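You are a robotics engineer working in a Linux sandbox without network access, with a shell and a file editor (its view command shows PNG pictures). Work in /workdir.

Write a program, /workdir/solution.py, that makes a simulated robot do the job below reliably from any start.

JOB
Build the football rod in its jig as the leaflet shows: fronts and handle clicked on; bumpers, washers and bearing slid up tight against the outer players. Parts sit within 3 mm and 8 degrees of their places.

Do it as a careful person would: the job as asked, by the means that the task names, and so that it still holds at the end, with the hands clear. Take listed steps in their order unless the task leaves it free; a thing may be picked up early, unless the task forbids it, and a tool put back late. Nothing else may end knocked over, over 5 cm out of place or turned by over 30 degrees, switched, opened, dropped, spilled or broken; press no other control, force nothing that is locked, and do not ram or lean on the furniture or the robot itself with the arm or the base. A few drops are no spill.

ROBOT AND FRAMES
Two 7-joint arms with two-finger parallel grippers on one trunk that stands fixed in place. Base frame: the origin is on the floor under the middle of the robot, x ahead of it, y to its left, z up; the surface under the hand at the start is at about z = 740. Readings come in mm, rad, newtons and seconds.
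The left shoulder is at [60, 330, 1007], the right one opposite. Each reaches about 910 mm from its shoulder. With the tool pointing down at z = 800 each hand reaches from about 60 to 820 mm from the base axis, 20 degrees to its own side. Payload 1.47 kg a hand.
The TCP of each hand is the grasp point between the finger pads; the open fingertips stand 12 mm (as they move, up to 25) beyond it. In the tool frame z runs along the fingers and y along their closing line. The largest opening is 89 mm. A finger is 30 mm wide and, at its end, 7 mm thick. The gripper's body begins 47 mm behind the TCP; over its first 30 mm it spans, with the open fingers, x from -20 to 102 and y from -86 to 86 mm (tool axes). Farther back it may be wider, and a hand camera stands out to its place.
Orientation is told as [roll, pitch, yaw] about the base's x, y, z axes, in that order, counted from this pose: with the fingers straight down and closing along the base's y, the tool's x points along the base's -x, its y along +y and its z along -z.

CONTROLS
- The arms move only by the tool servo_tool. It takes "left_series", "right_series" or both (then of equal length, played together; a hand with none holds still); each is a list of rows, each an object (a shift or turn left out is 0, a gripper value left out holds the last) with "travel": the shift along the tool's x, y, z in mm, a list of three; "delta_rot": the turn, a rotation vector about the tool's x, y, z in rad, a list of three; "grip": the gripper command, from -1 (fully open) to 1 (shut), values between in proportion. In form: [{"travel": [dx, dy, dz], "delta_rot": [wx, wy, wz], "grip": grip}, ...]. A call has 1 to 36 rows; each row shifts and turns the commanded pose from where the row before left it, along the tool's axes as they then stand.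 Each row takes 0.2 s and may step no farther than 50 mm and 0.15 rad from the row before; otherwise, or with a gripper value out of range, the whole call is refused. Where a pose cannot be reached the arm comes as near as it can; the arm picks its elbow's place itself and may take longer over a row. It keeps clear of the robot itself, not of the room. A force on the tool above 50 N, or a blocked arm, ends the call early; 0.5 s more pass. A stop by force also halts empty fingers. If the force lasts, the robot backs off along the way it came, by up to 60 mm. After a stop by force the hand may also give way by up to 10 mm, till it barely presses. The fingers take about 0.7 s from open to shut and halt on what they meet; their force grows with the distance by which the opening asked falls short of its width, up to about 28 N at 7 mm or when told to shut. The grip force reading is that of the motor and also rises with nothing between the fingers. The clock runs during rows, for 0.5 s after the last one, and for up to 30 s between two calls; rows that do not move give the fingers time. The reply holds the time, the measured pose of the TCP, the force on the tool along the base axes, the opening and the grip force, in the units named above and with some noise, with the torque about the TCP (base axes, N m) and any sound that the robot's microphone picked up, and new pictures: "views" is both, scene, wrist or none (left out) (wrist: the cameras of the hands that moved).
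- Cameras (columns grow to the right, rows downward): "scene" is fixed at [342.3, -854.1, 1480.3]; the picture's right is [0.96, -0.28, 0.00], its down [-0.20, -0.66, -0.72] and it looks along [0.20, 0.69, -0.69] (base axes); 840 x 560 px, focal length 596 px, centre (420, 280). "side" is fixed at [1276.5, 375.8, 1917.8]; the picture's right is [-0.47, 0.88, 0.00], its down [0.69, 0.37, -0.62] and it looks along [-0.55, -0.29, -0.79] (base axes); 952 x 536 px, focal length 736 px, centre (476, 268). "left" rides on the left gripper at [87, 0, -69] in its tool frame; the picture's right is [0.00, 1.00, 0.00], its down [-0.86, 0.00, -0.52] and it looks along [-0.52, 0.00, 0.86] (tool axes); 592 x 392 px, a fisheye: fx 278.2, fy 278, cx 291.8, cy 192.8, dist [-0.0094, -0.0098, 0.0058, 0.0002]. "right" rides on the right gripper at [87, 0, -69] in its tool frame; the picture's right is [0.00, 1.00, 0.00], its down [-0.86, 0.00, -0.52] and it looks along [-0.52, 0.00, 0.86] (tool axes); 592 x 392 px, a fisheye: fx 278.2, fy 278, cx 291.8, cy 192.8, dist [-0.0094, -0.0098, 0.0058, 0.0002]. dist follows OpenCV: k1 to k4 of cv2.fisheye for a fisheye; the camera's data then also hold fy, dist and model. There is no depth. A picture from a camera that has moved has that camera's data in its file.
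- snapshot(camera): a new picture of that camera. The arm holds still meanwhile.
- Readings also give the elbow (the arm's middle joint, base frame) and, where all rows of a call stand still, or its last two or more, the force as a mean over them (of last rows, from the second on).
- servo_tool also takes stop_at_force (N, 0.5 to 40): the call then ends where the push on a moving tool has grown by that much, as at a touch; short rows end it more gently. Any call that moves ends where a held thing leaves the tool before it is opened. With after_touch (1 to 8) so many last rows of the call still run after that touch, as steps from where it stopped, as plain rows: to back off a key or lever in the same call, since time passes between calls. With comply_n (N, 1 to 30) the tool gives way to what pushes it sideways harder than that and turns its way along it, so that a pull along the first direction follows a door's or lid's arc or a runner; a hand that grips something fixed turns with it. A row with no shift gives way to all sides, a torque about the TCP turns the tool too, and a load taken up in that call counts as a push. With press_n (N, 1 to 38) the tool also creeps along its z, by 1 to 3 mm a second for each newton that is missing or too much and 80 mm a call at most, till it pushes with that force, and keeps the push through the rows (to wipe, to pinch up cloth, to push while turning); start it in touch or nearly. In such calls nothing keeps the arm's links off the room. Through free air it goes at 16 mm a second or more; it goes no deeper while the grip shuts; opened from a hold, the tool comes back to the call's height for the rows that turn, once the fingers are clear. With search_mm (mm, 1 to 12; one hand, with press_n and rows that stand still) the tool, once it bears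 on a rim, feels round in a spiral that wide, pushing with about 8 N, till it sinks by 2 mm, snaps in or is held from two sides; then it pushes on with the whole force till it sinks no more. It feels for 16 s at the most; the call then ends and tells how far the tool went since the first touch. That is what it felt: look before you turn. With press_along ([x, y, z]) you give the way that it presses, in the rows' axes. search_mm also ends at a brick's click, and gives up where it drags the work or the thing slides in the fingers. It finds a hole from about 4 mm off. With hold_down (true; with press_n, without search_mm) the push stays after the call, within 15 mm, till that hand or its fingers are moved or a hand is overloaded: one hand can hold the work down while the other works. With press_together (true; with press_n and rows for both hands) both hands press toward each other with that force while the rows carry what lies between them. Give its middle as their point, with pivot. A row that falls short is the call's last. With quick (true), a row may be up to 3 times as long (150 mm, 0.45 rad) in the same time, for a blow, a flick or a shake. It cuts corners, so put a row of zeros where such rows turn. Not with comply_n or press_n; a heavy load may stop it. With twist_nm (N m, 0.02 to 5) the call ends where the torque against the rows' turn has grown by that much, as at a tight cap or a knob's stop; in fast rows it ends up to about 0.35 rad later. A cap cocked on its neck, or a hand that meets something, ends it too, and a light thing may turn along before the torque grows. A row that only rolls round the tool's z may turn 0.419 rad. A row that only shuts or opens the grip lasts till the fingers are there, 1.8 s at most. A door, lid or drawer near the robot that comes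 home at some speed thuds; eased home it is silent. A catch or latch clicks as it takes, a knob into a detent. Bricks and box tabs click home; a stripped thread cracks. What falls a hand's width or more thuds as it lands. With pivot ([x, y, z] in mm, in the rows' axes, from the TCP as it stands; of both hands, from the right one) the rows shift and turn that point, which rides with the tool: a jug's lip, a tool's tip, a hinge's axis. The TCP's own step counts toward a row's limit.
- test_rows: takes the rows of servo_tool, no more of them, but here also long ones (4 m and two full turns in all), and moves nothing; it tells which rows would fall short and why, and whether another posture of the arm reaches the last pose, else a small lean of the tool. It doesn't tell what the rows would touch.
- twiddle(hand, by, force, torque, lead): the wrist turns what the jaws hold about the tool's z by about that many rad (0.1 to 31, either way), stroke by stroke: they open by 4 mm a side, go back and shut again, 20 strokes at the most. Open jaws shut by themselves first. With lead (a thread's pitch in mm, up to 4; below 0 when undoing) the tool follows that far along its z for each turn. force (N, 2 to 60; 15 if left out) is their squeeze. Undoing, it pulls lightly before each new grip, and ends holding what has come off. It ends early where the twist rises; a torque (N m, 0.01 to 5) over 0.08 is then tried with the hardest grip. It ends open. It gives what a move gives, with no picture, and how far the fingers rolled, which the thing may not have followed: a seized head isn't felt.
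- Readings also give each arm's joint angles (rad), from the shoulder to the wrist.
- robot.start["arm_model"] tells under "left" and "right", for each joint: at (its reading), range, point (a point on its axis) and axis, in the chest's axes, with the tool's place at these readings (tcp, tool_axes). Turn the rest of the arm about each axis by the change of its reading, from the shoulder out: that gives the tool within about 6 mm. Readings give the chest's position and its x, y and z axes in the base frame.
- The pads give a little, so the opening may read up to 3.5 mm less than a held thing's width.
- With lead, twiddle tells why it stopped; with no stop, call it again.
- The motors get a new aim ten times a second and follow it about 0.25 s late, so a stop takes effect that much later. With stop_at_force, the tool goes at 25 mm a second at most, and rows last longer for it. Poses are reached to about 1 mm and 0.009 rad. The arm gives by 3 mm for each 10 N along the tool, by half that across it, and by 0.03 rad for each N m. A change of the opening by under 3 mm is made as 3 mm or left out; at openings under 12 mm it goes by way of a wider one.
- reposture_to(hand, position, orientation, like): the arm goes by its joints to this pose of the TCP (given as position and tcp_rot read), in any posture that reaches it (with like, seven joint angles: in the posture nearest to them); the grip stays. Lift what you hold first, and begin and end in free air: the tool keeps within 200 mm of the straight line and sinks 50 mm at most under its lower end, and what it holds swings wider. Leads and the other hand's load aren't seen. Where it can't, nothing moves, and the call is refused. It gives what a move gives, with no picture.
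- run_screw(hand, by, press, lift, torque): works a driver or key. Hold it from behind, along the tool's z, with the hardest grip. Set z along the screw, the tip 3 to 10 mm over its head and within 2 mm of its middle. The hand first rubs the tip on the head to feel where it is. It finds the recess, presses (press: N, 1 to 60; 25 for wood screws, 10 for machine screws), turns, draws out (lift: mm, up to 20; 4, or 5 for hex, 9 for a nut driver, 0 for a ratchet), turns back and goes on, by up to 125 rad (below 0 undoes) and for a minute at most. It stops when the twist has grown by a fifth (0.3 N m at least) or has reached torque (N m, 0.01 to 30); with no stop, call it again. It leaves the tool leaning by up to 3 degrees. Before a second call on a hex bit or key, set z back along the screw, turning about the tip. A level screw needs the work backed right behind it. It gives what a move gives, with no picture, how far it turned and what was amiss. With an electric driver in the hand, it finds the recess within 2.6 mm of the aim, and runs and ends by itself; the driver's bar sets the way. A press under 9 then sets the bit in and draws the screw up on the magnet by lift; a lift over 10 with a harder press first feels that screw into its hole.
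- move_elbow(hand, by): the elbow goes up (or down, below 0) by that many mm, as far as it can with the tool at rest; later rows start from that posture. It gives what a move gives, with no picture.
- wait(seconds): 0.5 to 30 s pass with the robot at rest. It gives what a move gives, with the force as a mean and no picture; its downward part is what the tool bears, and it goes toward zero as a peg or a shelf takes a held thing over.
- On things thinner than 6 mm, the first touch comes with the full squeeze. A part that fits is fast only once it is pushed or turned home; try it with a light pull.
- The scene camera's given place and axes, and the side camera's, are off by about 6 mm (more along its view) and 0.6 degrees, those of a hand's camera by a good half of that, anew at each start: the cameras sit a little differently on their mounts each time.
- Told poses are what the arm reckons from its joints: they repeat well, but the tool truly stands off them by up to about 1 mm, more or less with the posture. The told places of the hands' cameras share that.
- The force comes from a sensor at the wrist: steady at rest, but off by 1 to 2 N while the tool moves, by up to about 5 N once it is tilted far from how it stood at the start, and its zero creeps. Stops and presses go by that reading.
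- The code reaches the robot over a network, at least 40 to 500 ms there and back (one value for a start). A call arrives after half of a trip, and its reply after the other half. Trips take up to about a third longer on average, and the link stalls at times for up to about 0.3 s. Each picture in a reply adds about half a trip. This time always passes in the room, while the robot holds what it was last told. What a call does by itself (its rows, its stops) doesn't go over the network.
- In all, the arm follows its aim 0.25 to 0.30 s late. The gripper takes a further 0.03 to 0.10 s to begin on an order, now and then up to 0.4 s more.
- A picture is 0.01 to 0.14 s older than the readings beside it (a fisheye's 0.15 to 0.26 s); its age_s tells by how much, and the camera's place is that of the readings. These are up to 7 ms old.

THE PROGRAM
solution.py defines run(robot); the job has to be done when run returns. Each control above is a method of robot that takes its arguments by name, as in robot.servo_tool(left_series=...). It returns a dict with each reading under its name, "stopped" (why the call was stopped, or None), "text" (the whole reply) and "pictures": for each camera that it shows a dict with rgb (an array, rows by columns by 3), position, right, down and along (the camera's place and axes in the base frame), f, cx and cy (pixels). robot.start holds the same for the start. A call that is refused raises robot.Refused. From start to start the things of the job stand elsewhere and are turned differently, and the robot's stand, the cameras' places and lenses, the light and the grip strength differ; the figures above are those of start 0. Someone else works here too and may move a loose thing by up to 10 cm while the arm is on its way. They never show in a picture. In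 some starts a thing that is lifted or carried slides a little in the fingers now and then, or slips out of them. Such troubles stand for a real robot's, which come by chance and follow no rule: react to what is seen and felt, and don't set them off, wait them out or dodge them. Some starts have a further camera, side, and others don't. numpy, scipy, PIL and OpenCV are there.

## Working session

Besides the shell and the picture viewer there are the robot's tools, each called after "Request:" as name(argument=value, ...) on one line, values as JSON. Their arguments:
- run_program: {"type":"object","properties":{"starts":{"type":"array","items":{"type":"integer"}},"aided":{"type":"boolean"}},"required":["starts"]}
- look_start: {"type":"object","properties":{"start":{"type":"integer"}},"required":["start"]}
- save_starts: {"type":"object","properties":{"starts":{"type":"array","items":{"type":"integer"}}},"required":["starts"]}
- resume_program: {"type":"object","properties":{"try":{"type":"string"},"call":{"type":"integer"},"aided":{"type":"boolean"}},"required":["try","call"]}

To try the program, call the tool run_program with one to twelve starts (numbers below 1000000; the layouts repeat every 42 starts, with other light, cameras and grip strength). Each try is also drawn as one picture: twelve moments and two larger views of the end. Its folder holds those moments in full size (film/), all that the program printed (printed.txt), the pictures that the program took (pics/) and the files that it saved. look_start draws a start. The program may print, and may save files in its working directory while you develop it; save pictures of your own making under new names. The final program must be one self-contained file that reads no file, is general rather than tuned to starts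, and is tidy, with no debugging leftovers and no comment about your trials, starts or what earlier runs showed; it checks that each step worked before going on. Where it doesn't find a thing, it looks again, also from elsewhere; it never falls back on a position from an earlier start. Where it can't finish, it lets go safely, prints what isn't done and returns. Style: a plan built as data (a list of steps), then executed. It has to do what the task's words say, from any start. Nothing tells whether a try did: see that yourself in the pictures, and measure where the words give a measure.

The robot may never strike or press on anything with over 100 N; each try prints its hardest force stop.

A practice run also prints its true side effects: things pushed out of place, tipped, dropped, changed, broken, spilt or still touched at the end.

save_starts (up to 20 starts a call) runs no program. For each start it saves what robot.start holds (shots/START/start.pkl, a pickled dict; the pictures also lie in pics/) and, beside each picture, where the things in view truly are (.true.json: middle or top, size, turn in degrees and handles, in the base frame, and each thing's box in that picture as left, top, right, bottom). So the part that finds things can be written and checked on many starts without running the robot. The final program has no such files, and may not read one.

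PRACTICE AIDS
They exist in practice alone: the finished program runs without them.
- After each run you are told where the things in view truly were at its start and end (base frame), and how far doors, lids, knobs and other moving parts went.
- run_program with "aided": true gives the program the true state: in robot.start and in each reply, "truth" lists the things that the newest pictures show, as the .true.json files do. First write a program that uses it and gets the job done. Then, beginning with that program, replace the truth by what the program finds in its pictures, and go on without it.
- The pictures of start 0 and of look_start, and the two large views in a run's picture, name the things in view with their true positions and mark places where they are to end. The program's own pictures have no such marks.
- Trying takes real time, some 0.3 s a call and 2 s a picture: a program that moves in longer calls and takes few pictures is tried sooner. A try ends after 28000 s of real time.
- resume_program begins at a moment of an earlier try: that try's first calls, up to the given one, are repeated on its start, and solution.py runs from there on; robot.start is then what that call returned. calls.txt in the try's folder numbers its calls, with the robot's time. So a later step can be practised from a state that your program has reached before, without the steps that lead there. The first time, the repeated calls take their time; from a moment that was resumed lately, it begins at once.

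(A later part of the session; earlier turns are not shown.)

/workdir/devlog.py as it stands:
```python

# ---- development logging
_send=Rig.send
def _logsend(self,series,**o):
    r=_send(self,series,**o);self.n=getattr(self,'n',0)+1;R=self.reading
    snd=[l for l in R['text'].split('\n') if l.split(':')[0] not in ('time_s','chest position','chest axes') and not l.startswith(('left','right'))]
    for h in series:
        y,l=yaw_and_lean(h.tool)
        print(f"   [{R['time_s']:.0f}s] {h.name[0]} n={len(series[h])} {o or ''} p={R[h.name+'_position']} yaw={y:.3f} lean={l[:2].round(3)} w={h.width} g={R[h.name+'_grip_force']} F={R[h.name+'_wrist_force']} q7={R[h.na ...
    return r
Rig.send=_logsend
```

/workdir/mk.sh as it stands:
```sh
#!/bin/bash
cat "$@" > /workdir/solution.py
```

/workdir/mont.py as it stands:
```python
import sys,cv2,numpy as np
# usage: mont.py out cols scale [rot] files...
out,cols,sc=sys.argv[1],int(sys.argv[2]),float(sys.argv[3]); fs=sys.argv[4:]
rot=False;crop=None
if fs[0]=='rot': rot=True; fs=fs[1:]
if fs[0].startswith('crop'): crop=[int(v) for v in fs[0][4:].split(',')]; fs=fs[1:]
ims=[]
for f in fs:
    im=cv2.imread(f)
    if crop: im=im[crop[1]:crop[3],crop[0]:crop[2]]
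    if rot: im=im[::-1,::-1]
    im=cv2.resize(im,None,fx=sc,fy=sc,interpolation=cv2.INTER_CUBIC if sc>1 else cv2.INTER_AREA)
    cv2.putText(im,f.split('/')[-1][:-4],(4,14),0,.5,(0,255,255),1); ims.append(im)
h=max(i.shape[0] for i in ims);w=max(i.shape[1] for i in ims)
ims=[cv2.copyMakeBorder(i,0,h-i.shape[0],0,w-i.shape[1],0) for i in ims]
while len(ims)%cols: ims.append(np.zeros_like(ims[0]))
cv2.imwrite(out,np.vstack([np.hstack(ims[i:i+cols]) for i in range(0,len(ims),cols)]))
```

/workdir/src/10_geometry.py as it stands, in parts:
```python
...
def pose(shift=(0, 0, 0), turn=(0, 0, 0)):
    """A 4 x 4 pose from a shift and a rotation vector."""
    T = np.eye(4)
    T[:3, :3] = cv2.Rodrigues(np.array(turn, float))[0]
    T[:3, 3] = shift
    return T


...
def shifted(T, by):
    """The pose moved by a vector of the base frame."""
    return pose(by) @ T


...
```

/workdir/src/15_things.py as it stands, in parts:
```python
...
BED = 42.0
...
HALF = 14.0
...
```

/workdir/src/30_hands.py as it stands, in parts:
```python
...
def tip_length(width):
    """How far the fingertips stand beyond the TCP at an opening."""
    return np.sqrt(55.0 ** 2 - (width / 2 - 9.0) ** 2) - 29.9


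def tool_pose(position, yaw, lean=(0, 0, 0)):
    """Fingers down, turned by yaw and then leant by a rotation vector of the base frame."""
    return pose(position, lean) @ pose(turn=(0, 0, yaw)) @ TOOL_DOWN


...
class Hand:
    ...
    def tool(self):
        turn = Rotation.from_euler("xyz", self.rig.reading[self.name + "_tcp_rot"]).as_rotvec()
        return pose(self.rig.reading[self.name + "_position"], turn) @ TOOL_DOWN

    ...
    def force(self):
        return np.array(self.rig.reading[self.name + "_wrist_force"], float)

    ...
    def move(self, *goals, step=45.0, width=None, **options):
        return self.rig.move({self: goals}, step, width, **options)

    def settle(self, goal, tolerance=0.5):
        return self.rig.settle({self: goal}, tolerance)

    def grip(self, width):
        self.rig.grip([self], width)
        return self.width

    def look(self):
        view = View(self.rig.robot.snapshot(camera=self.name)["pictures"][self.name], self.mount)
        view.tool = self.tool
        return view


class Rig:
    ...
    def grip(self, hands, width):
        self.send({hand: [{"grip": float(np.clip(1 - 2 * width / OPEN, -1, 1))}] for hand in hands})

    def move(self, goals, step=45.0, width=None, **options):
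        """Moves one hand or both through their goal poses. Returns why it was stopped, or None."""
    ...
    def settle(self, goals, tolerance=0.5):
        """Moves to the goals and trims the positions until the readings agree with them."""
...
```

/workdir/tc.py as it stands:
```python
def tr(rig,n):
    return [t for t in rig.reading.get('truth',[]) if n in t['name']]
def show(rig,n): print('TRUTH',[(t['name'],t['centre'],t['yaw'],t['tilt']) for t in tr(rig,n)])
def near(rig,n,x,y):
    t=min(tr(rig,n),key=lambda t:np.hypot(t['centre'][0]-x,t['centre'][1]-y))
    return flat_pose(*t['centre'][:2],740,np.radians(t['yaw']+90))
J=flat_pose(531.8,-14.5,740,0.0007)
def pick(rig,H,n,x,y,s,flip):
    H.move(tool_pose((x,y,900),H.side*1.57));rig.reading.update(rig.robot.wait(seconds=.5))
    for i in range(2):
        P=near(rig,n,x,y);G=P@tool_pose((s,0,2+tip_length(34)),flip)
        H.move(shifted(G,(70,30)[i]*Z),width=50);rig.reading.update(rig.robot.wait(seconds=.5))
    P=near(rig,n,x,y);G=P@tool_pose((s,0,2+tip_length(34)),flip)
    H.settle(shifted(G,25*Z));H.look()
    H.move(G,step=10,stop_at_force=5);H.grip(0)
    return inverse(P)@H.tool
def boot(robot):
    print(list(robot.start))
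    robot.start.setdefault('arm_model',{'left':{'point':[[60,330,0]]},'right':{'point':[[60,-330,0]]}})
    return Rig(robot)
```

```bash
cd /workdir; P=runs/010_start0/pics; python mont.py tmp/a.png 3 0.9 $P/265_left.png $P/273_left.png $P/277_left.png $P/347_left.png $P/355_left.png $P/359_left.png $P/412_right.png $P/418_right.png $P/421_right.png $P/459_right.png $P/466_right.png $P/472_right.png; cat runs/010_start0/printed.txt | cut -c1-200 | grep -v "^left\|^right\|^chest" | sed -n 151,260p
```

```text
   [502s] r n=7 {'stop_at_force': 6} p=[545.1, -508.3, 816.4] yaw=-1.576 lean=[-0.011  0.   ] w=0.0 g=21.8 F=[0.6, -2.2, 0.1] q7=-1.948 ["stopped in row 5 (right hand): the force on the tool changed b
ON [-3.000e-01 -2.541e+02  1.000e-01]
   [504s] r n=1  p=[545.2, -508.0, 816.4] yaw=-1.567 lean=[-0.002 -0.003] w=45.9 g=0.1 F=[0.6, -0.6, 0.1] q7=-1.967 
   [505s] r n=2  p=[545.2, -509.4, 876.7] yaw=-1.567 lean=[-0.002 -0.   ] w=45.9 g=0.0 F=[0.6, -0.5, -0.2] q7=-1.953 
TRUTH [('rod washer', [546.0, 244.0, 756.0], -178.0, 90), ('rod washer', [535.0, -494.0, 742.0], -87.0, 0)]
   [508s] r n=9  p=[639.1, -122.9, 876.6] yaw=-1.567 lean=[0.005 0.002] w=52.1 g=0.0 F=[0.7, -0.7, -0.4] q7=-1.194 
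   [509s] r n=3  p=[640.2, -121.4, 823.5] yaw=-1.574 lean=[ 0.005 -0.006] w=52.1 g=0.1 F=[0.5, -0.5, -0.1] q7=-1.176 
   [510s] r n=1  p=[640.1, -121.3, 822.6] yaw=-1.574 lean=[ 0.005 -0.006] w=52.1 g=0.1 F=[0.5, -0.4, -0.5] q7=-1.176 
   [511s] r n=1  p=[640.1, -121.4, 823.3] yaw=-1.574 lean=[ 0.005 -0.006] w=52.1 g=0.1 F=[0.7, -0.5, -0.1] q7=-1.176 
   [512s] r n=1  p=[639.8, -122.3, 823.2] yaw=-1.574 lean=[ 0.005 -0.006] w=52.1 g=0.0 F=[0.8, -0.7, -0.2] q7=-1.178 
   [513s] r n=1  p=[640.4, -122.0, 801.5] yaw=-1.565 lean=[-0.     0.005] w=52.1 g=0.0 F=[0.8, -0.7, 0.2] q7=-1.182 
   [514s] r n=1  p=[639.9, -122.3, 801.2] yaw=-1.565 lean=[-0.     0.005] w=52.1 g=0.1 F=[0.6, -0.4, -0.1] q7=-1.182 
   [515s] r n=4 {'stop_at_force': 4} p=[639.7, -121.9, 783.0] yaw=-1.565 lean=[-0.     0.005] w=52.1 g=0.1 F=[0.6, -0.8, 0.1] q7=-1.178 
   [517s] r n=1  p=[639.7, -121.9, 783.0] yaw=-1.565 lean=[-0.     0.005] w=37.6 g=27.9 F=[0.5, -0.8, -0.1] q7=-1.178 
   [519s] r n=4  p=[639.0, -121.8, 857.5] yaw=-1.566 lean=[-0.     0.007] w=37.6 g=28.1 F=[0.8, -0.4, -0.5] q7=-1.199 
   [522s] r n=10  p=[544.7, -526.8, 852.0] yaw=-1.565 lean=[-0.     0.002] w=37.6 g=27.4 F=[0.8, -0.2, -0.4] q7=-1.986 
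   [523s] r n=2  p=[545.2, -524.6, 812.4] yaw=-1.567 lean=[-0.     0.002] w=37.6 g=27.7 F=[0.6, -0.7, -0.1] q7=-1.984 
TRUTH [('rod bearing', [545.0, -525.0, 796.0], -178.0, 90)]
   [524s] r n=1  p=[545.4, -517.2, 811.7] yaw=-1.567 lean=[-0.     0.004] w=37.6 g=27.8 F=[0.4, -0.9, -0.3] q7=-1.969 
   [525s] r n=1  p=[545.6, -517.2, 811.9] yaw=-1.567 lean=[-0.     0.002] w=37.6 g=27.7 F=[0.5, -1.0, -0.4] q7=-1.969 
   [526s] r n=1  p=[546.6, -517.8, 813.3] yaw=-1.567 lean=[-0.     0.002] w=37.6 g=28.5 F=[0.4, -0.7, -0.4] q7=-1.969 
   [526s] r n=1  p=[546.5, -517.5, 811.7] yaw=-1.567 lean=[-0.     0.004] w=37.6 g=28.1 F=[0.5, -0.6, -0.6] q7=-1.969 
   [529s] r n=8 {'stop_at_force': 4} p=[546.1, -506.1, 811.9] yaw=-1.567 lean=[-0.     0.004] w=37.6 g=27.4 F=[0.6, -0.7, -0.4] q7=-1.946 ["stopped in row 8 (right hand): the force on the tool changed
MISS [1. 0. 0.] [ 0.9  6.3 -0.1] True
   [530s] r n=3  p=[546.6, -514.9, 811.5] yaw=-1.567 lean=[-0.     0.002] w=37.6 g=27.6 F=[0.4, -0.8, -0.3] q7=-1.962 
   [531s] r n=1  p=[543.2, -516.9, 812.4] yaw=-1.567 lean=[-0.     0.002] w=37.6 g=28.0 F=[1.0, -0.7, -0.4] q7=-1.969 
   [532s] r n=1  p=[542.7, -517.9, 812.1] yaw=-1.567 lean=[-0.     0.002] w=37.6 g=27.7 F=[0.8, -0.9, -0.4] q7=-1.97 
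   [533s] r n=1  p=[544.1, -517.0, 812.0] yaw=-1.567 lean=[-0.     0.004] w=37.6 g=27.4 F=[0.8, -0.8, -0.5] q7=-1.969 
   [534s] r n=1  p=[542.7, -518.0, 811.8] yaw=-1.567 lean=[-0.     0.002] w=37.6 g=28.0 F=[0.8, -0.9, -0.8] q7=-1.97 
   [536s] r n=8 {'stop_at_force': 4} p=[542.9, -509.7, 811.8] yaw=-1.567 lean=[-0.     0.002] w=37.6 g=28.2 F=[0.7, -1.9, -0.2] q7=-1.953 ["stopped in row 7 (right hand): the force on the tool changed
MISS [-2.  0.  0.] [-2.3  2.7 -0.2] True
   [537s] r n=3  p=[542.8, -517.9, 811.1] yaw=-1.567 lean=[-0.     0.004] w=37.6 g=28.1 F=[0.4, -0.6, -0.5] q7=-1.97 
   [538s] r n=1  p=[545.9, -516.9, 814.2] yaw=-1.559 lean=[0.002 0.011] w=37.6 g=27.8 F=[0.6, -0.6, -0.4] q7=-1.972 
   [539s] r n=1  p=[544.4, -517.4, 814.0] yaw=-1.559 lean=[0.002 0.011] w=37.6 g=28.2 F=[0.6, -0.8, -0.6] q7=-1.974 
   [540s] r n=1  p=[545.5, -517.9, 814.1] yaw=-1.559 lean=[0.002 0.011] w=37.6 g=27.8 F=[0.6, -0.6, -0.7] q7=-1.974 
   [541s] r n=1  p=[545.5, -517.9, 814.1] yaw=-1.559 lean=[0.002 0.011] w=37.6 g=28.1 F=[0.6, -0.6, -0.7] q7=-1.974 
   [543s] r n=8 {'stop_at_force': 4} p=[544.8, -505.9, 812.4] yaw=-1.560 lean=[-0.    0.01] w=37.6 g=27.7 F=[0.9, 0.3, -2.0] q7=-1.948 ["stopped in row 8 (right hand): the force on the tool changed by
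MISS [0. 0. 2.] [-0.4  6.5  0.4] True
   [544s] r n=3  p=[545.6, -515.0, 813.5] yaw=-1.560 lean=[-0.    0.01] w=37.6 g=27.8 F=[0.7, -0.4, -0.6] q7=-1.963 
   [545s] r n=1  p=[549.0, -518.3, 813.5] yaw=-1.569 lean=[-0.004  0.002] w=37.6 g=27.6 F=[0.4, -0.6, -0.8] q7=-1.96 
   [546s] r n=1  p=[547.8, -517.7, 812.0] yaw=-1.569 lean=[-0.004  0.002] w=37.6 g=27.6 F=[0.6, -0.7, -0.6] q7=-1.96 
   [547s] r n=1  p=[547.9, -517.7, 812.2] yaw=-1.569 lean=[-0.004  0.002] w=37.6 g=27.6 F=[0.5, -0.7, -0.6] q7=-1.96 
   [550s] r n=8 {'stop_at_force': 4} p=[547.7, -505.4, 812.0] yaw=-1.569 lean=[-0.004  0.002] w=37.6 g=27.6 F=[0.4, -1.2, -0.5] q7=-1.936 ["stopped in row 8 (right hand): the force on the tool changed
MISS [3. 0. 0.] [2.5 7.  0. ] True
   [551s] r n=3  p=[548.2, -514.0, 811.7] yaw=-1.569 lean=[-0.004  0.002] w=37.6 g=27.6 F=[0.5, -0.6, -0.5] q7=-1.951 
   [552s] r n=1  p=[545.8, -517.5, 812.6] yaw=-1.560 lean=[-0.    0.01] w=37.6 g=27.6 F=[0.8, -0.5, -0.4] q7=-1.967 
   [552s] r n=1  p=[545.4, -517.5, 812.2] yaw=-1.560 lean=[-0.    0.01] w=37.6 g=28.0 F=[0.7, -0.7, -0.7] q7=-1.967 
   [555s] r n=8 {'stop_at_force': 6} p=[544.3, -505.4, 811.9] yaw=-1.566 lean=[0.002 0.007] w=37.6 g=28.1 F=[0.3, -4.7, -1.1] q7=-1.943 
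ON [-0.9  7.  -0.1] False
   [557s] r n=20 {'stop_at_force': 10} p=[544.3, -497.2, 812.1] yaw=-1.569 lean=[-0.002 -0.   ] w=37.6 g=27.8 F=[0.9, 1.0, -1.0] q7=-1.922 ["stopped in row 2 (right hand): the force on the tool change
   [558s] r n=7 {'stop_at_force': 6} p=[544.7, -494.9, 812.1] yaw=-1.569 lean=[-0.002  0.011] w=37.6 g=27.2 F=[0.6, -1.2, -0.7] q7=-1.911 ["stopped in row 6 (right hand): the force on the tool changed
ON [-5.00e-01 -2.33e+02  1.00e-01]
   [560s] r n=1  p=[544.7, -494.9, 812.1] yaw=-1.569 lean=[-0.002  0.011] w=52.5 g=0.3 F=[0.5, -0.5, -0.4] q7=-1.913 
   [561s] r n=2  p=[544.3, -494.9, 871.1] yaw=-1.569 lean=[-0.     0.011] w=52.5 g=0.1 F=[0.8, -0.6, -0.7] q7=-1.906 
TRUTH [('rod bearing', [545.0, -495.0, 796.0], -178.0, 90)]
   [563s] r n=7  p=[640.5, -237.8, 872.6] yaw=-1.571 lean=[ 0.002 -0.   ] w=45.5 g=0.1 F=[0.6, -1.2, -0.1] q7=-1.377 
   [565s] r n=3  p=[639.1, -236.4, 821.0] yaw=-1.569 lean=[ 0.003 -0.002] w=45.5 g=0.0 F=[0.3, -0.4, -0.2] q7=-1.372 
   [566s] r n=1  p=[639.9, -236.9, 821.1] yaw=-1.569 lean=[ 0.004 -0.003] w=45.5 g=0.0 F=[0.5, -0.7, -0.1] q7=-1.372 
   [567s] r n=1  p=[639.6, -236.6, 799.3] yaw=-1.567 lean=[ 0.003 -0.002] w=45.5 g=0.0 F=[0.2, -0.6, -0.5] q7=-1.368 
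   [568s] r n=1  p=[639.8, -236.7, 798.7] yaw=-1.569 lean=[ 0.005 -0.003] w=45.5 g=0.1 F=[0.5, -0.6, -0.4] q7=-1.368 
   [569s] r n=4 {'stop_at_force': 4} p=[640.1, -236.7, 780.7] yaw=-1.569 lean=[ 0.003 -0.002] w=45.5 g=0.0 F=[0.7, -0.8, -0.5] q7=-1.365 
   [571s] r n=1  p=[640.0, -236.7, 781.0] yaw=-1.569 lean=[ 0.005 -0.003] w=31.7 g=27.8 F=[0.7, -0.8, -0.4] q7=-1.365 
   [572s] r n=4  p=[639.3, -237.1, 854.8] yaw=-1.569 lean=[ 0.005 -0.002] w=31.7 g=28.1 F=[0.8, -0.7, -0.7] q7=-1.374 
   [575s] r n=8  p=[545.3, -565.1, 854.1] yaw=-1.569 lean=[ 0.005 -0.003] w=31.7 g=27.9 F=[0.5, -0.6, -0.9] q7=-2.039 
   [576s] r n=2  p=[546.1, -562.7, 813.6] yaw=-1.567 lean=[ 0.007 -0.004] w=31.7 g=28.0 F=[0.6, -0.4, 0.8] q7=-2.056 
   [577s] r n=1  p=[545.8, -562.9, 813.6] yaw=-1.569 lean=[ 0.007 -0.004] w=31.7 g=28.3 F=[0.5, -0.5, 0.9] q7=-2.056 
   [578s] r n=1  p=[544.8, -562.9, 813.3] yaw=-1.569 lean=[ 0.007 -0.004] w=31.7 g=27.4 F=[0.5, -1.4, 0.9] q7=-2.056 
   [579s] r n=1  p=[546.2, -562.4, 813.0] yaw=-1.569 lean=[ 0.007 -0.004] w=31.7 g=27.7 F=[0.5, -2.1, 2.2] q7=-2.056 
TRUTH [('rod handle', [546.0, -563.0, 796.0], 173.0, 90)]
   [580s] r n=1  p=[546.5, -555.1, 813.0] yaw=-1.567 lean=[ 0.008 -0.002] w=31.7 g=28.2 F=[0.5, -0.7, 0.9] q7=-2.042 
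   [581s] r n=1  p=[546.7, -555.8, 813.5] yaw=-1.567 lean=[ 0.007 -0.004] w=31.7 g=28.2 F=[0.4, -0.6, 1.0] q7=-2.042 
   [582s] r n=1  p=[546.5, -555.9, 812.7] yaw=-1.569 lean=[ 0.007 -0.003] w=31.7 g=27.8 F=[0.3, -0.9, 1.0] q7=-2.042 
   [584s] r n=8 {'stop_at_force': 4} p=[546.5, -540.5, 812.7] yaw=-1.567 lean=[ 0.007 -0.003] w=31.7 g=27.6 F=[0.2, -1.4, 0.7] q7=-2.014 
MISS [1. 0. 0.] [ 1.  10.2 -0.3] False
   [586s] r n=6  p=[546.4, -555.8, 813.2] yaw=-1.567 lean=[ 0.007 -0.003] w=31.7 g=27.6 F=[-0.2, -0.5, 0.8] q7=-2.042 
   [587s] r n=1  p=[542.9, -555.1, 812.0] yaw=-1.567 lean=[ 0.007 -0.002] w=31.7 g=28.2 F=[-0.3, -0.9, 0.9] q7=-2.044 
   [588s] r n=1  p=[543.5, -556.2, 813.5] yaw=-1.567 lean=[ 0.007 -0.002] w=31.7 g=27.2 F=[-0.6, -0.3, 0.9] q7=-2.046 
   [589s] r n=1  p=[543.9, -555.8, 813.1] yaw=-1.567 lean=[ 0.007 -0.003] w=31.7 g=27.8 F=[-0.6, -1.5, 0.9] q7=-2.044 
   [591s] r n=8 {'stop_at_force': 4} p=[543.9, -540.6, 812.9] yaw=-1.565 lean=[ 0.007 -0.002] w=31.7 g=27.9 F=[-1.1, -1.9, 1.0] q7=-2.014 
MISS [-2.  0.  0.] [-1.6 10.1 -0.1] False
   [593s] r n=6  p=[543.5, -556.0, 812.9] yaw=-1.567 lean=[ 0.007 -0.002] w=31.7 g=28.6 F=[-0.3, -0.6, 0.8] q7=-2.044 
   [594s] r n=1  p=[545.3, -555.2, 812.4] yaw=-1.573 lean=[-0.002 -0.007] w=31.7 g=28.5 F=[-0.9, -1.0, 0.4] q7=-2.03 
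   [595s] r n=1  p=[545.7, -555.6, 813.2] yaw=-1.569 lean=[ 0.    -0.006] w=31.7 g=27.6 F=[-0.7, -0.4, 0.6] q7=-2.033 
   [597s] r n=8 {'stop_at_force': 6} p=[545.4, -540.3, 813.7] yaw=-1.571 lean=[-0.002 -0.007] w=31.7 g=28.2 F=[-0.8, -1.7, 0.8] q7=-2.002 
ON [-0.1 10.4  0.7] False
   [602s] r n=21 {'stop_at_force': 12} p=[545.9, -479.3, 813.2] yaw=-1.572 lean=[-0.003 -0.007] w=31.7 g=28.3 F=[0.0, -1.2, 1.0] q7=-1.874 
ON [ 0.4 71.4  0.2]
TRUTH [('football rod', [540.0, -126.0, 804.0], 86.0, 96), ('rod washer', [546.0, 244.0, 756.0], -178.0, 90), ('rod bumper', [515.0, 197.0, 835.0], 79.0, 96), ('rod bumper', [548.0, -231.0, 794.0], 11
   [604s] r n=3 {'press_n': 20, 'press_along': [1, 0, 0]} p=[545.6, -463.4, 812.9] yaw=-1.571 lean=[-0.003 -0.007] w=31.7 g=28.2 F=[-0.3, -0.2, 0.9] q7=-1.841 
ON [ 0.1 87.3 -0.1]
TRUTH [('rod handle', [546.0, -464.0, 796.0], 179.0, 90)]
   [605s] r n=3 {'press_n': 30, 'press_along': [1, 0, 0]} p=[545.5, -446.3, 812.7] yaw=-1.570 lean=[ 0.    -0.006] w=31.7 g=28.1 F=[-1.1, -1.9, 1.1] q7=-1.808 
ON [  0.  104.4  -0.3]
TRUTH [('rod handle', [546.0, -447.0, 796.0], 175.0, 90)]
   [606s] r n=3 {'press_n': 38, 'press_along': [1, 0, 0]} p=[545.6, -428.4, 813.8] yaw=-1.569 lean=[-0.001 -0.007] w=31.7 g=28.0 F=[-1.3, -2.4, 1.4] q7=-1.77 
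ON [1.000e-01 1.223e+02 8.000e-01]
TRUTH [('rod handle', [546.0, -429.0, 797.0], 175.0, 90)]
   [607s] r n=1  p=[545.6, -427.6, 812.8] yaw=-1.569 lean=[ 0.    -0.007] w=46.9 g=2.0 F=[-0.4, 0.8, 0.9] q7=-1.77 
   [609s] r n=2  p=[546.1, -429.0, 872.0] yaw=-1.571 lean=[-0.    -0.007] w=45.9 g=0.2 F=[0.7, -0.4, -0.4] q7=-1.772 
TRUTH [('rod handle', [409.0, -418.0, 756.0], 1.0, 90)]
   [611s] r n=3  p=[499.7, -400.1, 949.2] yaw=-1.571 lean=[-0.    -0.003] w=45.9 g=0.0 F=[0.7, -0.8, 0.0] q7=-1.731 
TRUTH [('player back', [532.0, -200.0, 789.0], -90.0, 0), ('player back', [508.0, 168.0, 796.0], -86.0, 8), ('player back', [520.0, -17.0, 794.0], -87.0, 6), ('football rod', [542.0, -125.0, 798.0], 1
```

View /workdir/tmp/a.png

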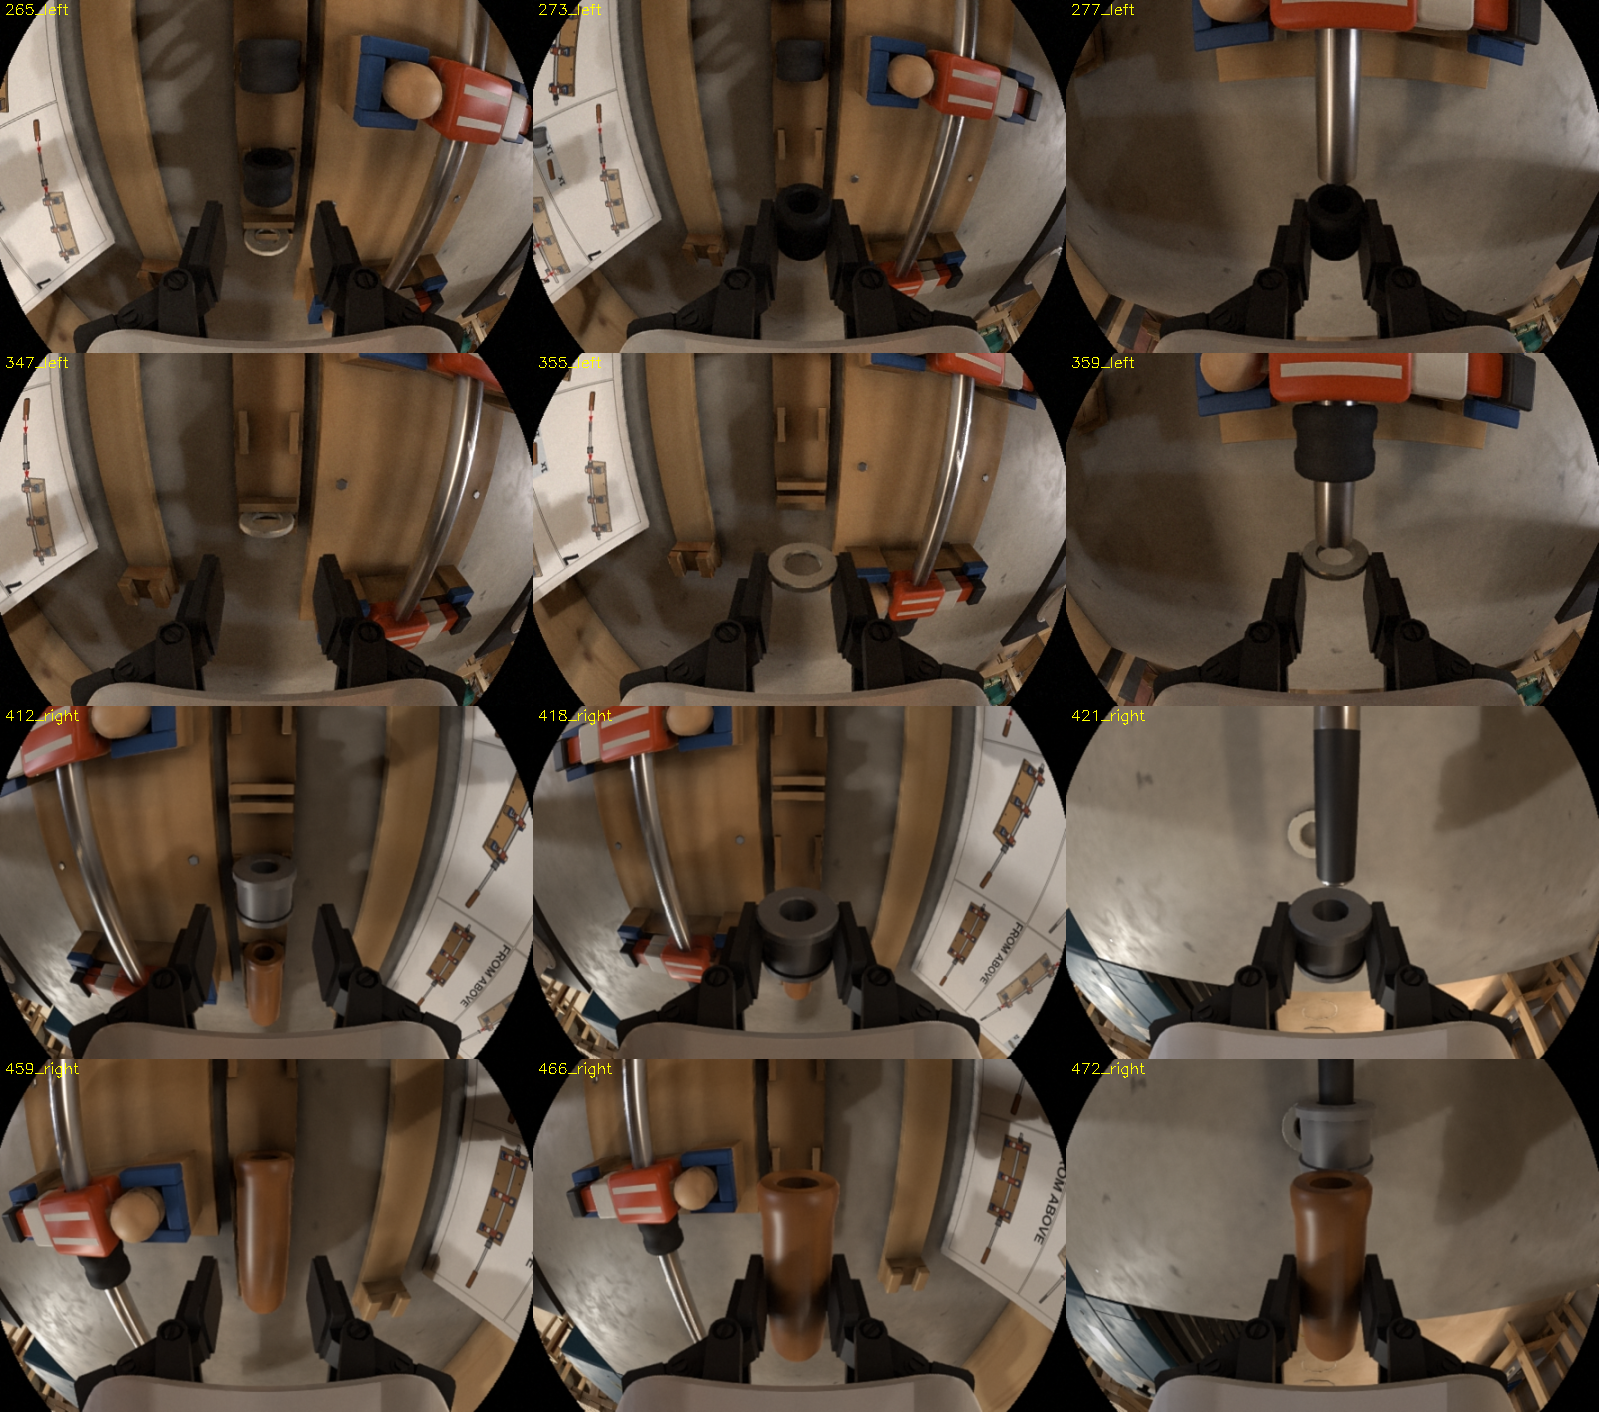

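```bash
cd /workdir; cat > t6.py <<'EOF'
def run(robot):
    rig=boot(robot);L,R=rig.hands
    rig.move({L:[shifted(L.aim,60*Z)],R:[shifted(R.aim,60*Z)]});R.move(tool_pose((400,-450,1000),-1.57))
    for k,(x,y,nest) in enumerate([(501,346,185),(636,369,0),(635,265,-185)]):
        g=pick(rig,L,'front',x,y,-14,np.pi)
        D=J@pose((0,nest,BED+HALF))@g
        L.move(shifted(L.aim,110*Z),shifted(D,40*Z),step=30);L.settle(shifted(D,14*Z));L.look()
        L.move(shifted(L.aim,-17*Z),step=2,stop_at_force=4);print('LEFT',(L.tool[:3,3]-D[:3,3]).round(1))
        L.grip(46);L.move(shifted(D,35*Z));L.look();show(rig,'front')
        T=J@tool_pose((10,nest,BED+28+24.3+8),np.pi)
        L.grip(0);L.settle(T);L.move(shifted(L.aim,-12*Z),step=2,stop_at_force=4);z=L.tool[2,3]
        for f in (15,25,36):
            L.move(L.aim,L.aim,L.aim,press_n=f);print('LEFT',(L.tool[2,3]-z).round(1))
        L.move(shifted(T,30*Z),width=50);L.look();show(rig,'front')
        L.move(shifted(L.aim,60*Z))
    L.move(tool_pose((500,330,950),1.57))
    print('FRONTS DONE')
    A=np.array([545.2,-126,796.])
    def ring(H,name,y,z,half,back,depth,dia,target,shut=0,steps=8):
        s=H.side;g=tool_pose((0,s*back,tip_length(dia)-depth),s*np.pi/2)
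        G=pose((640,y,z))@g
        H.move(shifted(G,90*Z),width=dia+10);H.settle(shifted(G,40*Z));H.look();H.settle(shifted(G,18*Z))
        H.move(shifted(H.aim,-18*Z),step=6,stop_at_force=4);H.grip(shut);g=shifted(H.tool,(-640,-y,-z));H.look()
        H.move(shifted(H.aim,75*Z),step=20);H.look()
        E=A+(0,s*(370+half),0)
        H.move(shifted(g,E+(0,s*20,40)));H.settle(shifted(g,E+(0,s*20,0)));H.look();show(rig,name)
        H.settle(shifted(g,E+(0,s*3,0)))
        for i in range(steps):
            st=H.move(shifted(H.aim,(0,-s*4,0)),step=2)
            print('IN',(H.tool[:3,3]-g[:3,3]-E).round(1),H.force)
            if abs(H.force[1])>(40 if name=='handle' else 20) or 'snap' in rig.reading['text'] or 'click' in rig.reading['text']: break
        H.look();show(rig,name)
        if name!='handle':
            T=H.aim.copy();T[1,3]=target+s*(half+6)+g[1,3]
            H.move(T,step=12,stop_at_force=20);H.move(shifted(H.aim,(0,-s*12,0)),step=2,stop_at_force=10)
            print('ON',(H.tool[:3,3]-g[:3,3]-(A[0],target+s*half,A[2])).round(1));H.look()
        H.grip(dia+12);H.move(shifted(H.aim,60*Z));H.look();show(rig,name)
    ring(L,'bumper',48,763,12.5,5,7,30,170.5+17,27)
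    L.move(tool_pose((450,400,950),1.57))
    ring(R,'bumper',-17,763,12.5,5,7,30,-199.5-17,27)
    R.move(tool_pose((450,-400,950),-1.57))
    ring(L,'washer',98,764,2,3,5.3,32,170.5+42,0,3)
    L.move(tool_pose((450,400,950),1.57))
    ring(R,'washer',-67,764,2,3,5.3,32,-199.5-42,30,3)
    ring(R,'bearing',-122,767,16.5,0,8,38,-199.5-46,0,12)
    ring(R,'handle',-237,764,55,0,8,32,0,0,30)
    R.move(tool_pose((500,-400,950),-1.57));R.look();show(rig,'')
EOF
./mk.sh src/*.py devlog.py tc.py t6.py; sed -n 110,118p runs/008_start0/calls.txt
```

```text
110 168.8 s servo_tool
111 169.0 s snapshot
112 169.2 s snapshot
113 171.8 s servo_tool
114 173.7 s servo_tool
115 175.6 s servo_tool
116 175.8 s snapshot
117 176.0 s snapshot
```

Request:
resume_program(try="008_start0", call=115, aided=true)

```text
start 0: the program ran to its end; ended at 588 s after 321 calls; force stops 1, the hardest at 68 N; side effects: fb rod is still touched; picture: runs/011_start0/film.png
truly, at the start (base frame, mm): player back middle [746.0, -385.0, 747.0], turned 106.0 degrees; player back middle [517.0, -341.0, 747.0], turned -123.0 degrees; player back middle [548.0, -515.0, 747.0], turned 50.0 degrees; football rod middle [740.0, -70.0, 772.0], turned -179.0 degrees; rod washer middle [640.0, 98.0, 764.0], turned -180.0 degrees; rod bumper middle [640.0, 48.0, 763.0], turned -180.0 degrees; rod bumper middle [640.0, -17.0, 763.0], turned -180.0 degrees; rod washer middle [640.0, -67.0, 764.0], turned -180.0 degrees; rod bearing middle [640.0, -122.0, 767.0], turned -180.0 degrees; player front middle [501.0, 346.0, 747.0], turned 167.0 degrees; player front middle [635.0, 265.0, 747.0], turned -30.0 degrees; player front middle [636.0, 369.0, 747.0], turned 80.0 degrees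; rod handle middle [640.0, -237.0, 764.0], turned -180.0 degrees; fittings rack middle [639.0, -92.0, 749.0], turned -90.0 degrees; rod rest middle [739.0, -70.0, 756.0], turned -89.0 degrees
truly, at the end (base frame, mm): player back middle [516.0, -195.0, 839.0], turned -93.0 degrees; player back middle [533.0, 171.0, 791.0], turned -90.0 degrees; player back middle [526.0, -11.0, 813.0], turned -94.0 degrees; football rod middle [532.0, -119.0, 838.0], turned -52.0 degrees; rod washer middle [550.0, 217.0, 791.0], turned -41.0 degrees; rod bumper middle [549.0, 202.0, 793.0], turned -51.0 degrees; rod bumper middle [527.0, -224.0, 852.0], turned -62.0 degrees; rod washer middle [526.0, -238.0, 854.0], turned -38.0 degrees; rod bearing middle [525.0, -262.0, 858.0], turned -61.0 degrees; player front middle [533.0, 174.0, 804.0], turned -93.0 degrees; player front middle [513.0, -193.0, 852.0], turned -93.0 degrees; player front middle [523.0, -9.0, 827.0], turned -94.0 degrees; rod handle middle [570.0, -349.0, 756.0], turned 2.0 degrees
[-0.4 42.5  0.2] [ 1.3 -8.5 -0.2]
   [576s] r n=3  p=[544.4, -508.2, 813.1] yaw=-1.583 lean=[-0.012 -0.003] w=0.0 g=21.4 F=[1.9, -13.7, -0.1] q7=-1.901 
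IN [-0.6 42.7  0.6] [  1.9 -13.7  -0.1]
   [578s] r n=3  p=[544.1, -508.1, 813.0] yaw=-1.594 lean=[-0.019 -0.009] w=0.0 g=22.1 F=[2.3, -18.5, -0.3] q7=-1.885 
IN [-0.9 42.8  0.5] [  2.3 -18.5  -0.3]
   [579s] r n=3  p=[543.9, -508.0, 813.4] yaw=-1.597 lean=[-0.02  -0.011] w=0.0 g=21.3 F=[3.2, -22.9, -0.4] q7=-1.881 
IN [-1.1 42.9  0.9] [  3.2 -22.9  -0.4]
   [580s] r n=3  p=[543.4, -507.9, 814.4] yaw=-1.602 lean=[-0.026 -0.009] w=0.0 g=21.9 F=[3.2, -27.4, -1.4] q7=-1.866 
IN [-1.6 43.   1.9] [  3.2 -27.4  -1.4]
   [581s] r n=3  p=[543.6, -507.8, 814.7] yaw=-1.606 lean=[-0.028 -0.006] w=0.0 g=22.1 F=[2.2, -31.0, -1.0] q7=-1.859 
IN [-1.4 43.1  2.2] [  2.2 -31.   -1. ]
   [583s] r n=3  p=[543.3, -507.5, 816.0] yaw=-1.606 lean=[-0.032 -0.011] w=0.0 g=22.3 F=[3.7, -36.7, -1.2] q7=-1.855 
IN [-1.7 43.4  3.5] [  3.7 -36.7  -1.2]
   [584s] r n=3  p=[543.4, -507.2, 816.4] yaw=-1.613 lean=[-0.038 -0.009] w=0.0 g=21.8 F=[2.6, -42.0, -0.8] q7=-1.84 
IN [-1.6 43.7  3.9] [  2.6 -42.   -0.8]
TRUTH [('rod handle', [570.0, -349.0, 756.0], 2.0, 90)]
   [586s] r n=1  p=[548.4, -507.3, 820.5] yaw=-1.606 lean=[-0.034 -0.018] w=43.6 g=0.1 F=[11.2, -42.6, 1.6] q7=-1.852 
   [587s] r n=2  p=[543.0, -501.3, 876.2] yaw=-1.602 lean=[-0.023 -0.013] w=45.2 g=0.0 F=[2.8, -35.5, 1.3] q7=-1.859 
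TRUTH [('rod handle', [570.0, -349.0, 756.0], 2.0, 90)]
   [588s] r n=3  p=[532.9, -499.7, 908.3] yaw=-1.633 lean=[-0.044 -0.03 ] w=45.2 g=0.0 F=[1.6, -7.1, 1.7] q7=-1.82 ['heard: pop', 'stops so far: 1, the hardest at 68 N', 'stopped in row 3 (right hand): the force on the tool passed its limit at 68 N (the readings are from after the stop); the commanded pose is now the measured one']
TRUTH [('player back', [522.0, -194.0, 844.0], -92.0, 16), ('player back', [534.0, 171.0, 791.0], -90.0, 7), ('player back', [528.0, -11.0, 816.0], -93.0, 16), ('football rod', [536.0, -119.0, 843.0], -53.0, 81), ('rod washer', [549.0, 217.0, 791.0], -44.0, 84), ('rod bumper', [549.0, 202.0, 793.0], -53.0, 81), ('rod bumper', [533.0, -223.0, 858.0], -63.0, 81), ('rod washer', [532.0, -238.0, 860.0], -40.0, 81), ('rod bearing', [531.0, -261.0, 864.0], -62.0, 81), ('player front', [533.0, 175.0, 805.0], -92.0, 8), ('player front', [519.0, -192.0, 857.0], -93.0, 16), ('player front', [525.0, -9.0, 829.0], -93.0, 16), ('rod handle', [570.0, -349.0, 756.0], 2.0, 90)]
```

```bash
cd /workdir; cat > lg.sh <<'EOF'
#!/bin/bash
# lg.sh run from to : compact log
sed -e 's/; the commanded pose[^"'"'"']*//' -e 's/the force on the tool changed by as much as was asked/FORCE/' -e 's/ q7=[-0-9.]*//' -e "s/'stop_at_force'/saf/" runs/$1*/printed.txt | cut -c1-${4:-210} | sed -n "$2,$3p"
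EOF
chmod +x lg.sh; grep -n "LEFT\|TRUTH\|^IN\|^ON\|heard\|left the tool\|FRONTS" runs/011_start0/printed.txt | cut -c1-220
```

```text
15:LEFT [0.4 0.2 1. ]
18:TRUTH [('player front', [532.0, 171.0, 804.0], -90.0, 1), ('player front', [635.0, 265.0, 747.0], -30.0, 0), ('player front', [636.0, 369.0, 747.0], 80.0, 0)]
26:LEFT -0.5
27:   [212s] l n=3 {'press_n': 25} p=[542.1, 169.7, 834.1] yaw=-3.131 lean=[-0.002 -0.   ] w=0.0 g=21.9 F=[-9.6, 2.5, 24.5] q7=0.052 ['heard: snap']
28:LEFT -1.4
30:LEFT -1.5
32:TRUTH [('player front', [532.0, 170.0, 803.0], -90.0, 0), ('player front', [635.0, 265.0, 747.0], -30.0, 0), ('player front', [636.0, 369.0, 747.0], 80.0, 0)]
47:LEFT [ 0.8 -0.2  3.3]
50:TRUTH [('player front', [532.0, 170.0, 803.0], -90.0, 0), ('player front', [635.0, 265.0, 747.0], -30.0, 0), ('player front', [532.0, -15.0, 804.0], -90.0, 1)]
58:LEFT -0.3
60:LEFT -0.5
61:   [260s] l n=3 {'press_n': 36} p=[542.2, -15.3, 834.4] yaw=3.137 lean=[ 0.002 -0.   ] w=0.0 g=22.2 F=[-14.8, 11.6, 36.3] q7=0.764 ['heard: snap']
62:LEFT -1.4
64:TRUTH [('player front', [532.0, 170.0, 803.0], -90.0, 0), ('player front', [635.0, 265.0, 747.0], -30.0, 0), ('player front', [532.0, -15.0, 803.0], -90.0, 0)]
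81:LEFT [ 0.5 -0.5  1.4]
84:TRUTH [('player front', [532.0, 170.0, 803.0], -90.0, 0), ('player front', [532.0, -200.0, 804.0], -90.0, 1), ('player front', [532.0, -15.0, 803.0], -90.0, 0)]
90:LEFT -0.3
92:LEFT -0.4
93:   [306s] l n=3 {'press_n': 36} p=[542.2, -199.5, 834.5] yaw=-3.140 lean=[-0.007 -0.003] w=0.0 g=21.7 F=[-10.8, 13.0, 34.4] q7=0.909 ['heard: snap']
94:LEFT -1.2
96:TRUTH [('player front', [532.0, 170.0, 803.0], -90.0, 0), ('player front', [532.0, -200.0, 803.0], -90.0, 0), ('player front', [532.0, -15.0, 803.0], -90.0, 0)]
99:FRONTS DONE
114:TRUTH [('rod bumper', [545.0, 277.0, 796.0], 176.0, 90), ('rod bumper', [640.0, -17.0, 763.0], -180.0, 90)]
118:IN [-0.1 -0.7  0.4] [0.3 1.3 0. ]
120:IN [ 0.1 -4.1  0.2] [ 1.1  1.1 -0.5]
122:IN [ 0.1 -9.   0. ] [ 1.5  0.6 -0.3]
124:IN [  0.1 -12.9  -0.5] [0.6 0.2 0.3]
126:IN [  0.1 -16.7   0.3] [ 0.6  0.9 -0.6]
128:IN [ -0.2 -20.8  -0.3] [0.1 0.2 0.1]
130:IN [  0.  -24.8  -0.6] [0.1 0.1 0.1]
132:IN [  0.2 -28.3  -0.4] [0.  0.2 0. ]
133:TRUTH [('rod bumper', [545.0, 228.0, 796.0], 178.0, 90), ('rod bumper', [640.0, -17.0, 763.0], -180.0, 90)]
136:ON [ 0.  -0.9 -0.1]
139:TRUTH [('rod bumper', [546.0, 200.0, 795.0], 180.0, 90), ('rod bumper', [640.0, -17.0, 763.0], -180.0, 90)]
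154:TRUTH [('rod bumper', [546.0, 200.0, 795.0], 180.0, 90), ('rod bumper', [546.0, -528.0, 796.0], -179.0, 90)]
160:IN [ 0.8  1.1 -0.2] [ 0.6 -0.6 -0.4]
162:IN [ 0.1  5.7 -0.1] [ 0.6 -0.3 -0.3]
164:IN [-0.1  8.7 -0.2] [ 0.6 -0.4  0. ]
166:IN [ 0.1 12.7 -0.2] [ 0.4 -0.7 -0.4]
168:IN [ 0.  16.6  0. ] [ 0.5 -0.6 -0.4]
170:IN [ 0.1 21.  -0.6] [ 0.7 -0.4 -0.4]
172:IN [ 0.  24.7 -0.6] [ 0.6 -0.6 -0.2]
174:IN [ 0.2 28.6 -0.7] [ 0.5 -0.5 -0.3]
175:TRUTH [('rod bumper', [546.0, 201.0, 795.0], 180.0, 90), ('rod bumper', [546.0, -480.0, 795.0], -179.0, 90)]
178:ON [ 1.7  0.5 -0.5]
181:TRUTH [('rod bumper', [545.0, 202.0, 795.0], 179.0, 90), ('rod bumper', [547.0, -229.0, 795.0], -180.0, 90)]
199:TRUTH [('rod washer', [544.0, 265.0, 796.0], 180.0, 90), ('rod washer', [641.0, -67.0, 764.0], 180.0, 90)]
203:IN [-0.2  0.1  0.2] [0.2 0.5 0.2]
205:IN [-0.1 -4.5 -0.1] [ 0.4  0.3 -0.2]
207:IN [-0.1 -8.4 -0.1] [ 0.4 -0.1 -0.2]
208:TRUTH [('rod washer', [545.0, 237.0, 796.0], 180.0, 90), ('rod washer', [641.0, -67.0, 764.0], 180.0, 90)]
211:ON [ 0.5 -0.8  0. ]
214:TRUTH [('rod washer', [545.0, 214.0, 795.0], 179.0, 90), ('rod washer', [641.0, -67.0, 764.0], 180.0, 90)]
229:TRUTH [('rod washer', [545.0, 214.0, 795.0], 179.0, 90), ('rod washer', [546.0, -518.0, 796.0], 180.0, 90)]
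234:IN [-0.2  0.7 -0.3] [ 0.8 -0.5  0.3]
236:IN [-0.2  4.9 -0.3] [ 0.8 -1.1  0. ]
238:IN [-0.4  8.9 -0.5] [ 0.9 -0.7  0.4]
239:TRUTH [('rod washer', [546.0, 214.0, 795.0], 179.0, 90), ('rod washer', [546.0, -490.0, 795.0], 180.0, 90)]
242:ON [-0.4  0.8  0.1]
245:TRUTH [('rod washer', [546.0, 215.0, 795.0], 180.0, 90), ('rod washer', [546.0, -244.0, 795.0], -179.0, 90)]
263:TRUTH [('rod bearing', [545.0, -532.0, 796.0], 179.0, 90)]
269:IN [0.  0.8 0.3] [ 0.5 -0.6 -0.2]
271:IN [-0.2  4.2  0.3] [ 0.7 -0.6 -0.4]
273:IN [-0.2  6.4 -0.1] [ 0.5 -4.1 -0.6]
275:IN [-0.3  8.4 -0.1] [ 1.4 -6.7 -0.9]
277:IN [-0.5 10.2  0.2] [ 1.7 -9.2 -1.5]
279:IN [-0.6 11.3  0.4] [  2.3 -13.2  -2.1]
281:IN [-0.9 13.3  0.8] [  2.4 -14.6  -2.1]
283:IN [-0.8 17.9  0.6] [  2.2 -15.   -2.2]
285:IN [-0.7 21.2  0.7] [  1.9 -15.2  -2.1]
287:IN [-0.6 25.7  0.5] [  2.  -14.9  -2. ]
289:IN [-0.6 28.9  0.8] [  2.  -14.9  -2.2]
291:IN [-0.7 32.8  0.6] [  1.9 -14.9  -2.4]
292:TRUTH [('rod bearing', [544.0, -480.0, 797.0], -173.0, 89)]
295:ON [ 0.  -5.  -0.3]
298:TRUTH [('rod bearing', [545.0, -268.0, 796.0], -173.0, 89)]
305:   [552s] r n=8  p=[580.4, -446.9, 853.0] yaw=-1.573 lean=[ 0.002 -0.   ] w=0.0 g=21.6 F=[0.6, 0.0, -0.2] q7=-1.785 ['stopped in row 6 (right hand): the held thing left the tool; the commanded pose is now the measure
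307:TRUTH [('rod handle', [570.0, -349.0, 756.0], 2.0, 90)]
313:IN [-0.6  0.6 -0.2] [ 0.7 -0.7 -0.5]
315:IN [-0.3  5.1 -0.2] [ 0.7 -0.5 -0.5]
317:IN [-0.5  8.8 -0.3] [ 0.5 -0.5 -0.4]
319:IN [-0.3 12.4 -0.4] [ 0.8 -0.7 -0.3]
321:IN [-0.4 16.7 -0.3] [ 0.5 -0.8 -0.3]
323:IN [-0.4 20.2 -0.2] [ 0.4 -1.  -0.3]
325:IN [-0.4 24.8 -0.3] [ 0.7 -0.8 -0.3]
327:IN [-0.4 27.7 -0.3] [ 0.7 -0.9 -0.4]
329:IN [-0.8 32.5 -0.5] [ 0.7 -0.7 -0.5]
331:IN [-0.6 35.5 -0.4] [ 0.6 -0.9 -0.3]
333:IN [-0.7 40.2 -0.2] [ 0.7 -0.8 -0.3]
335:IN [-0.3 42.3  0. ] [ 1.1 -2.9 -0.1]
337:IN [-0.4 42.5  0.2] [ 1.3 -8.5 -0.2]
339:IN [-0.6 42.7  0.6] [  1.9 -13.7  -0.1]
341:IN [-0.9 42.8  0.5] [  2.3 -18.5  -0.3]
343:IN [-1.1 42.9  0.9] [  3.2 -22.9  -0.4]
345:IN [-1.6 43.   1.9] [  3.2 -27.4  -1.4]
347:IN [-1.4 43.1  2.2] [  2.2 -31.   -1. ]
349:IN [-1.7 43.4  3.5] [  3.7 -36.7  -1.2]
351:IN [-1.6 43.7  3.9] [  2.6 -42.   -0.8]
352:TRUTH [('rod handle', [570.0, -349.0, 756.0], 2.0, 90)]
355:TRUTH [('rod handle', [570.0, -349.0, 756.0], 2.0, 90)]
356:   [588s] r n=3  p=[532.9, -499.7, 908.3] yaw=-1.633 lean=[-0.044 -0.03 ] w=45.2 g=0.0 F=[1.6, -7.1, 1.7] q7=-1.82 ['heard: pop', 'stops so far: 1, the hardest at 68 N', 'stopped in row 3 (right hand): the force on t
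357:TRUTH [('player back', [522.0, -194.0, 844.0], -92.0, 16), ('player back', [534.0, 171.0, 791.0], -90.0, 7), ('player back', [528.0, -11.0, 816.0], -93.0, 16), ('football rod', [536.0, -119.0, 843.0], -53.0, 81), ('r
```

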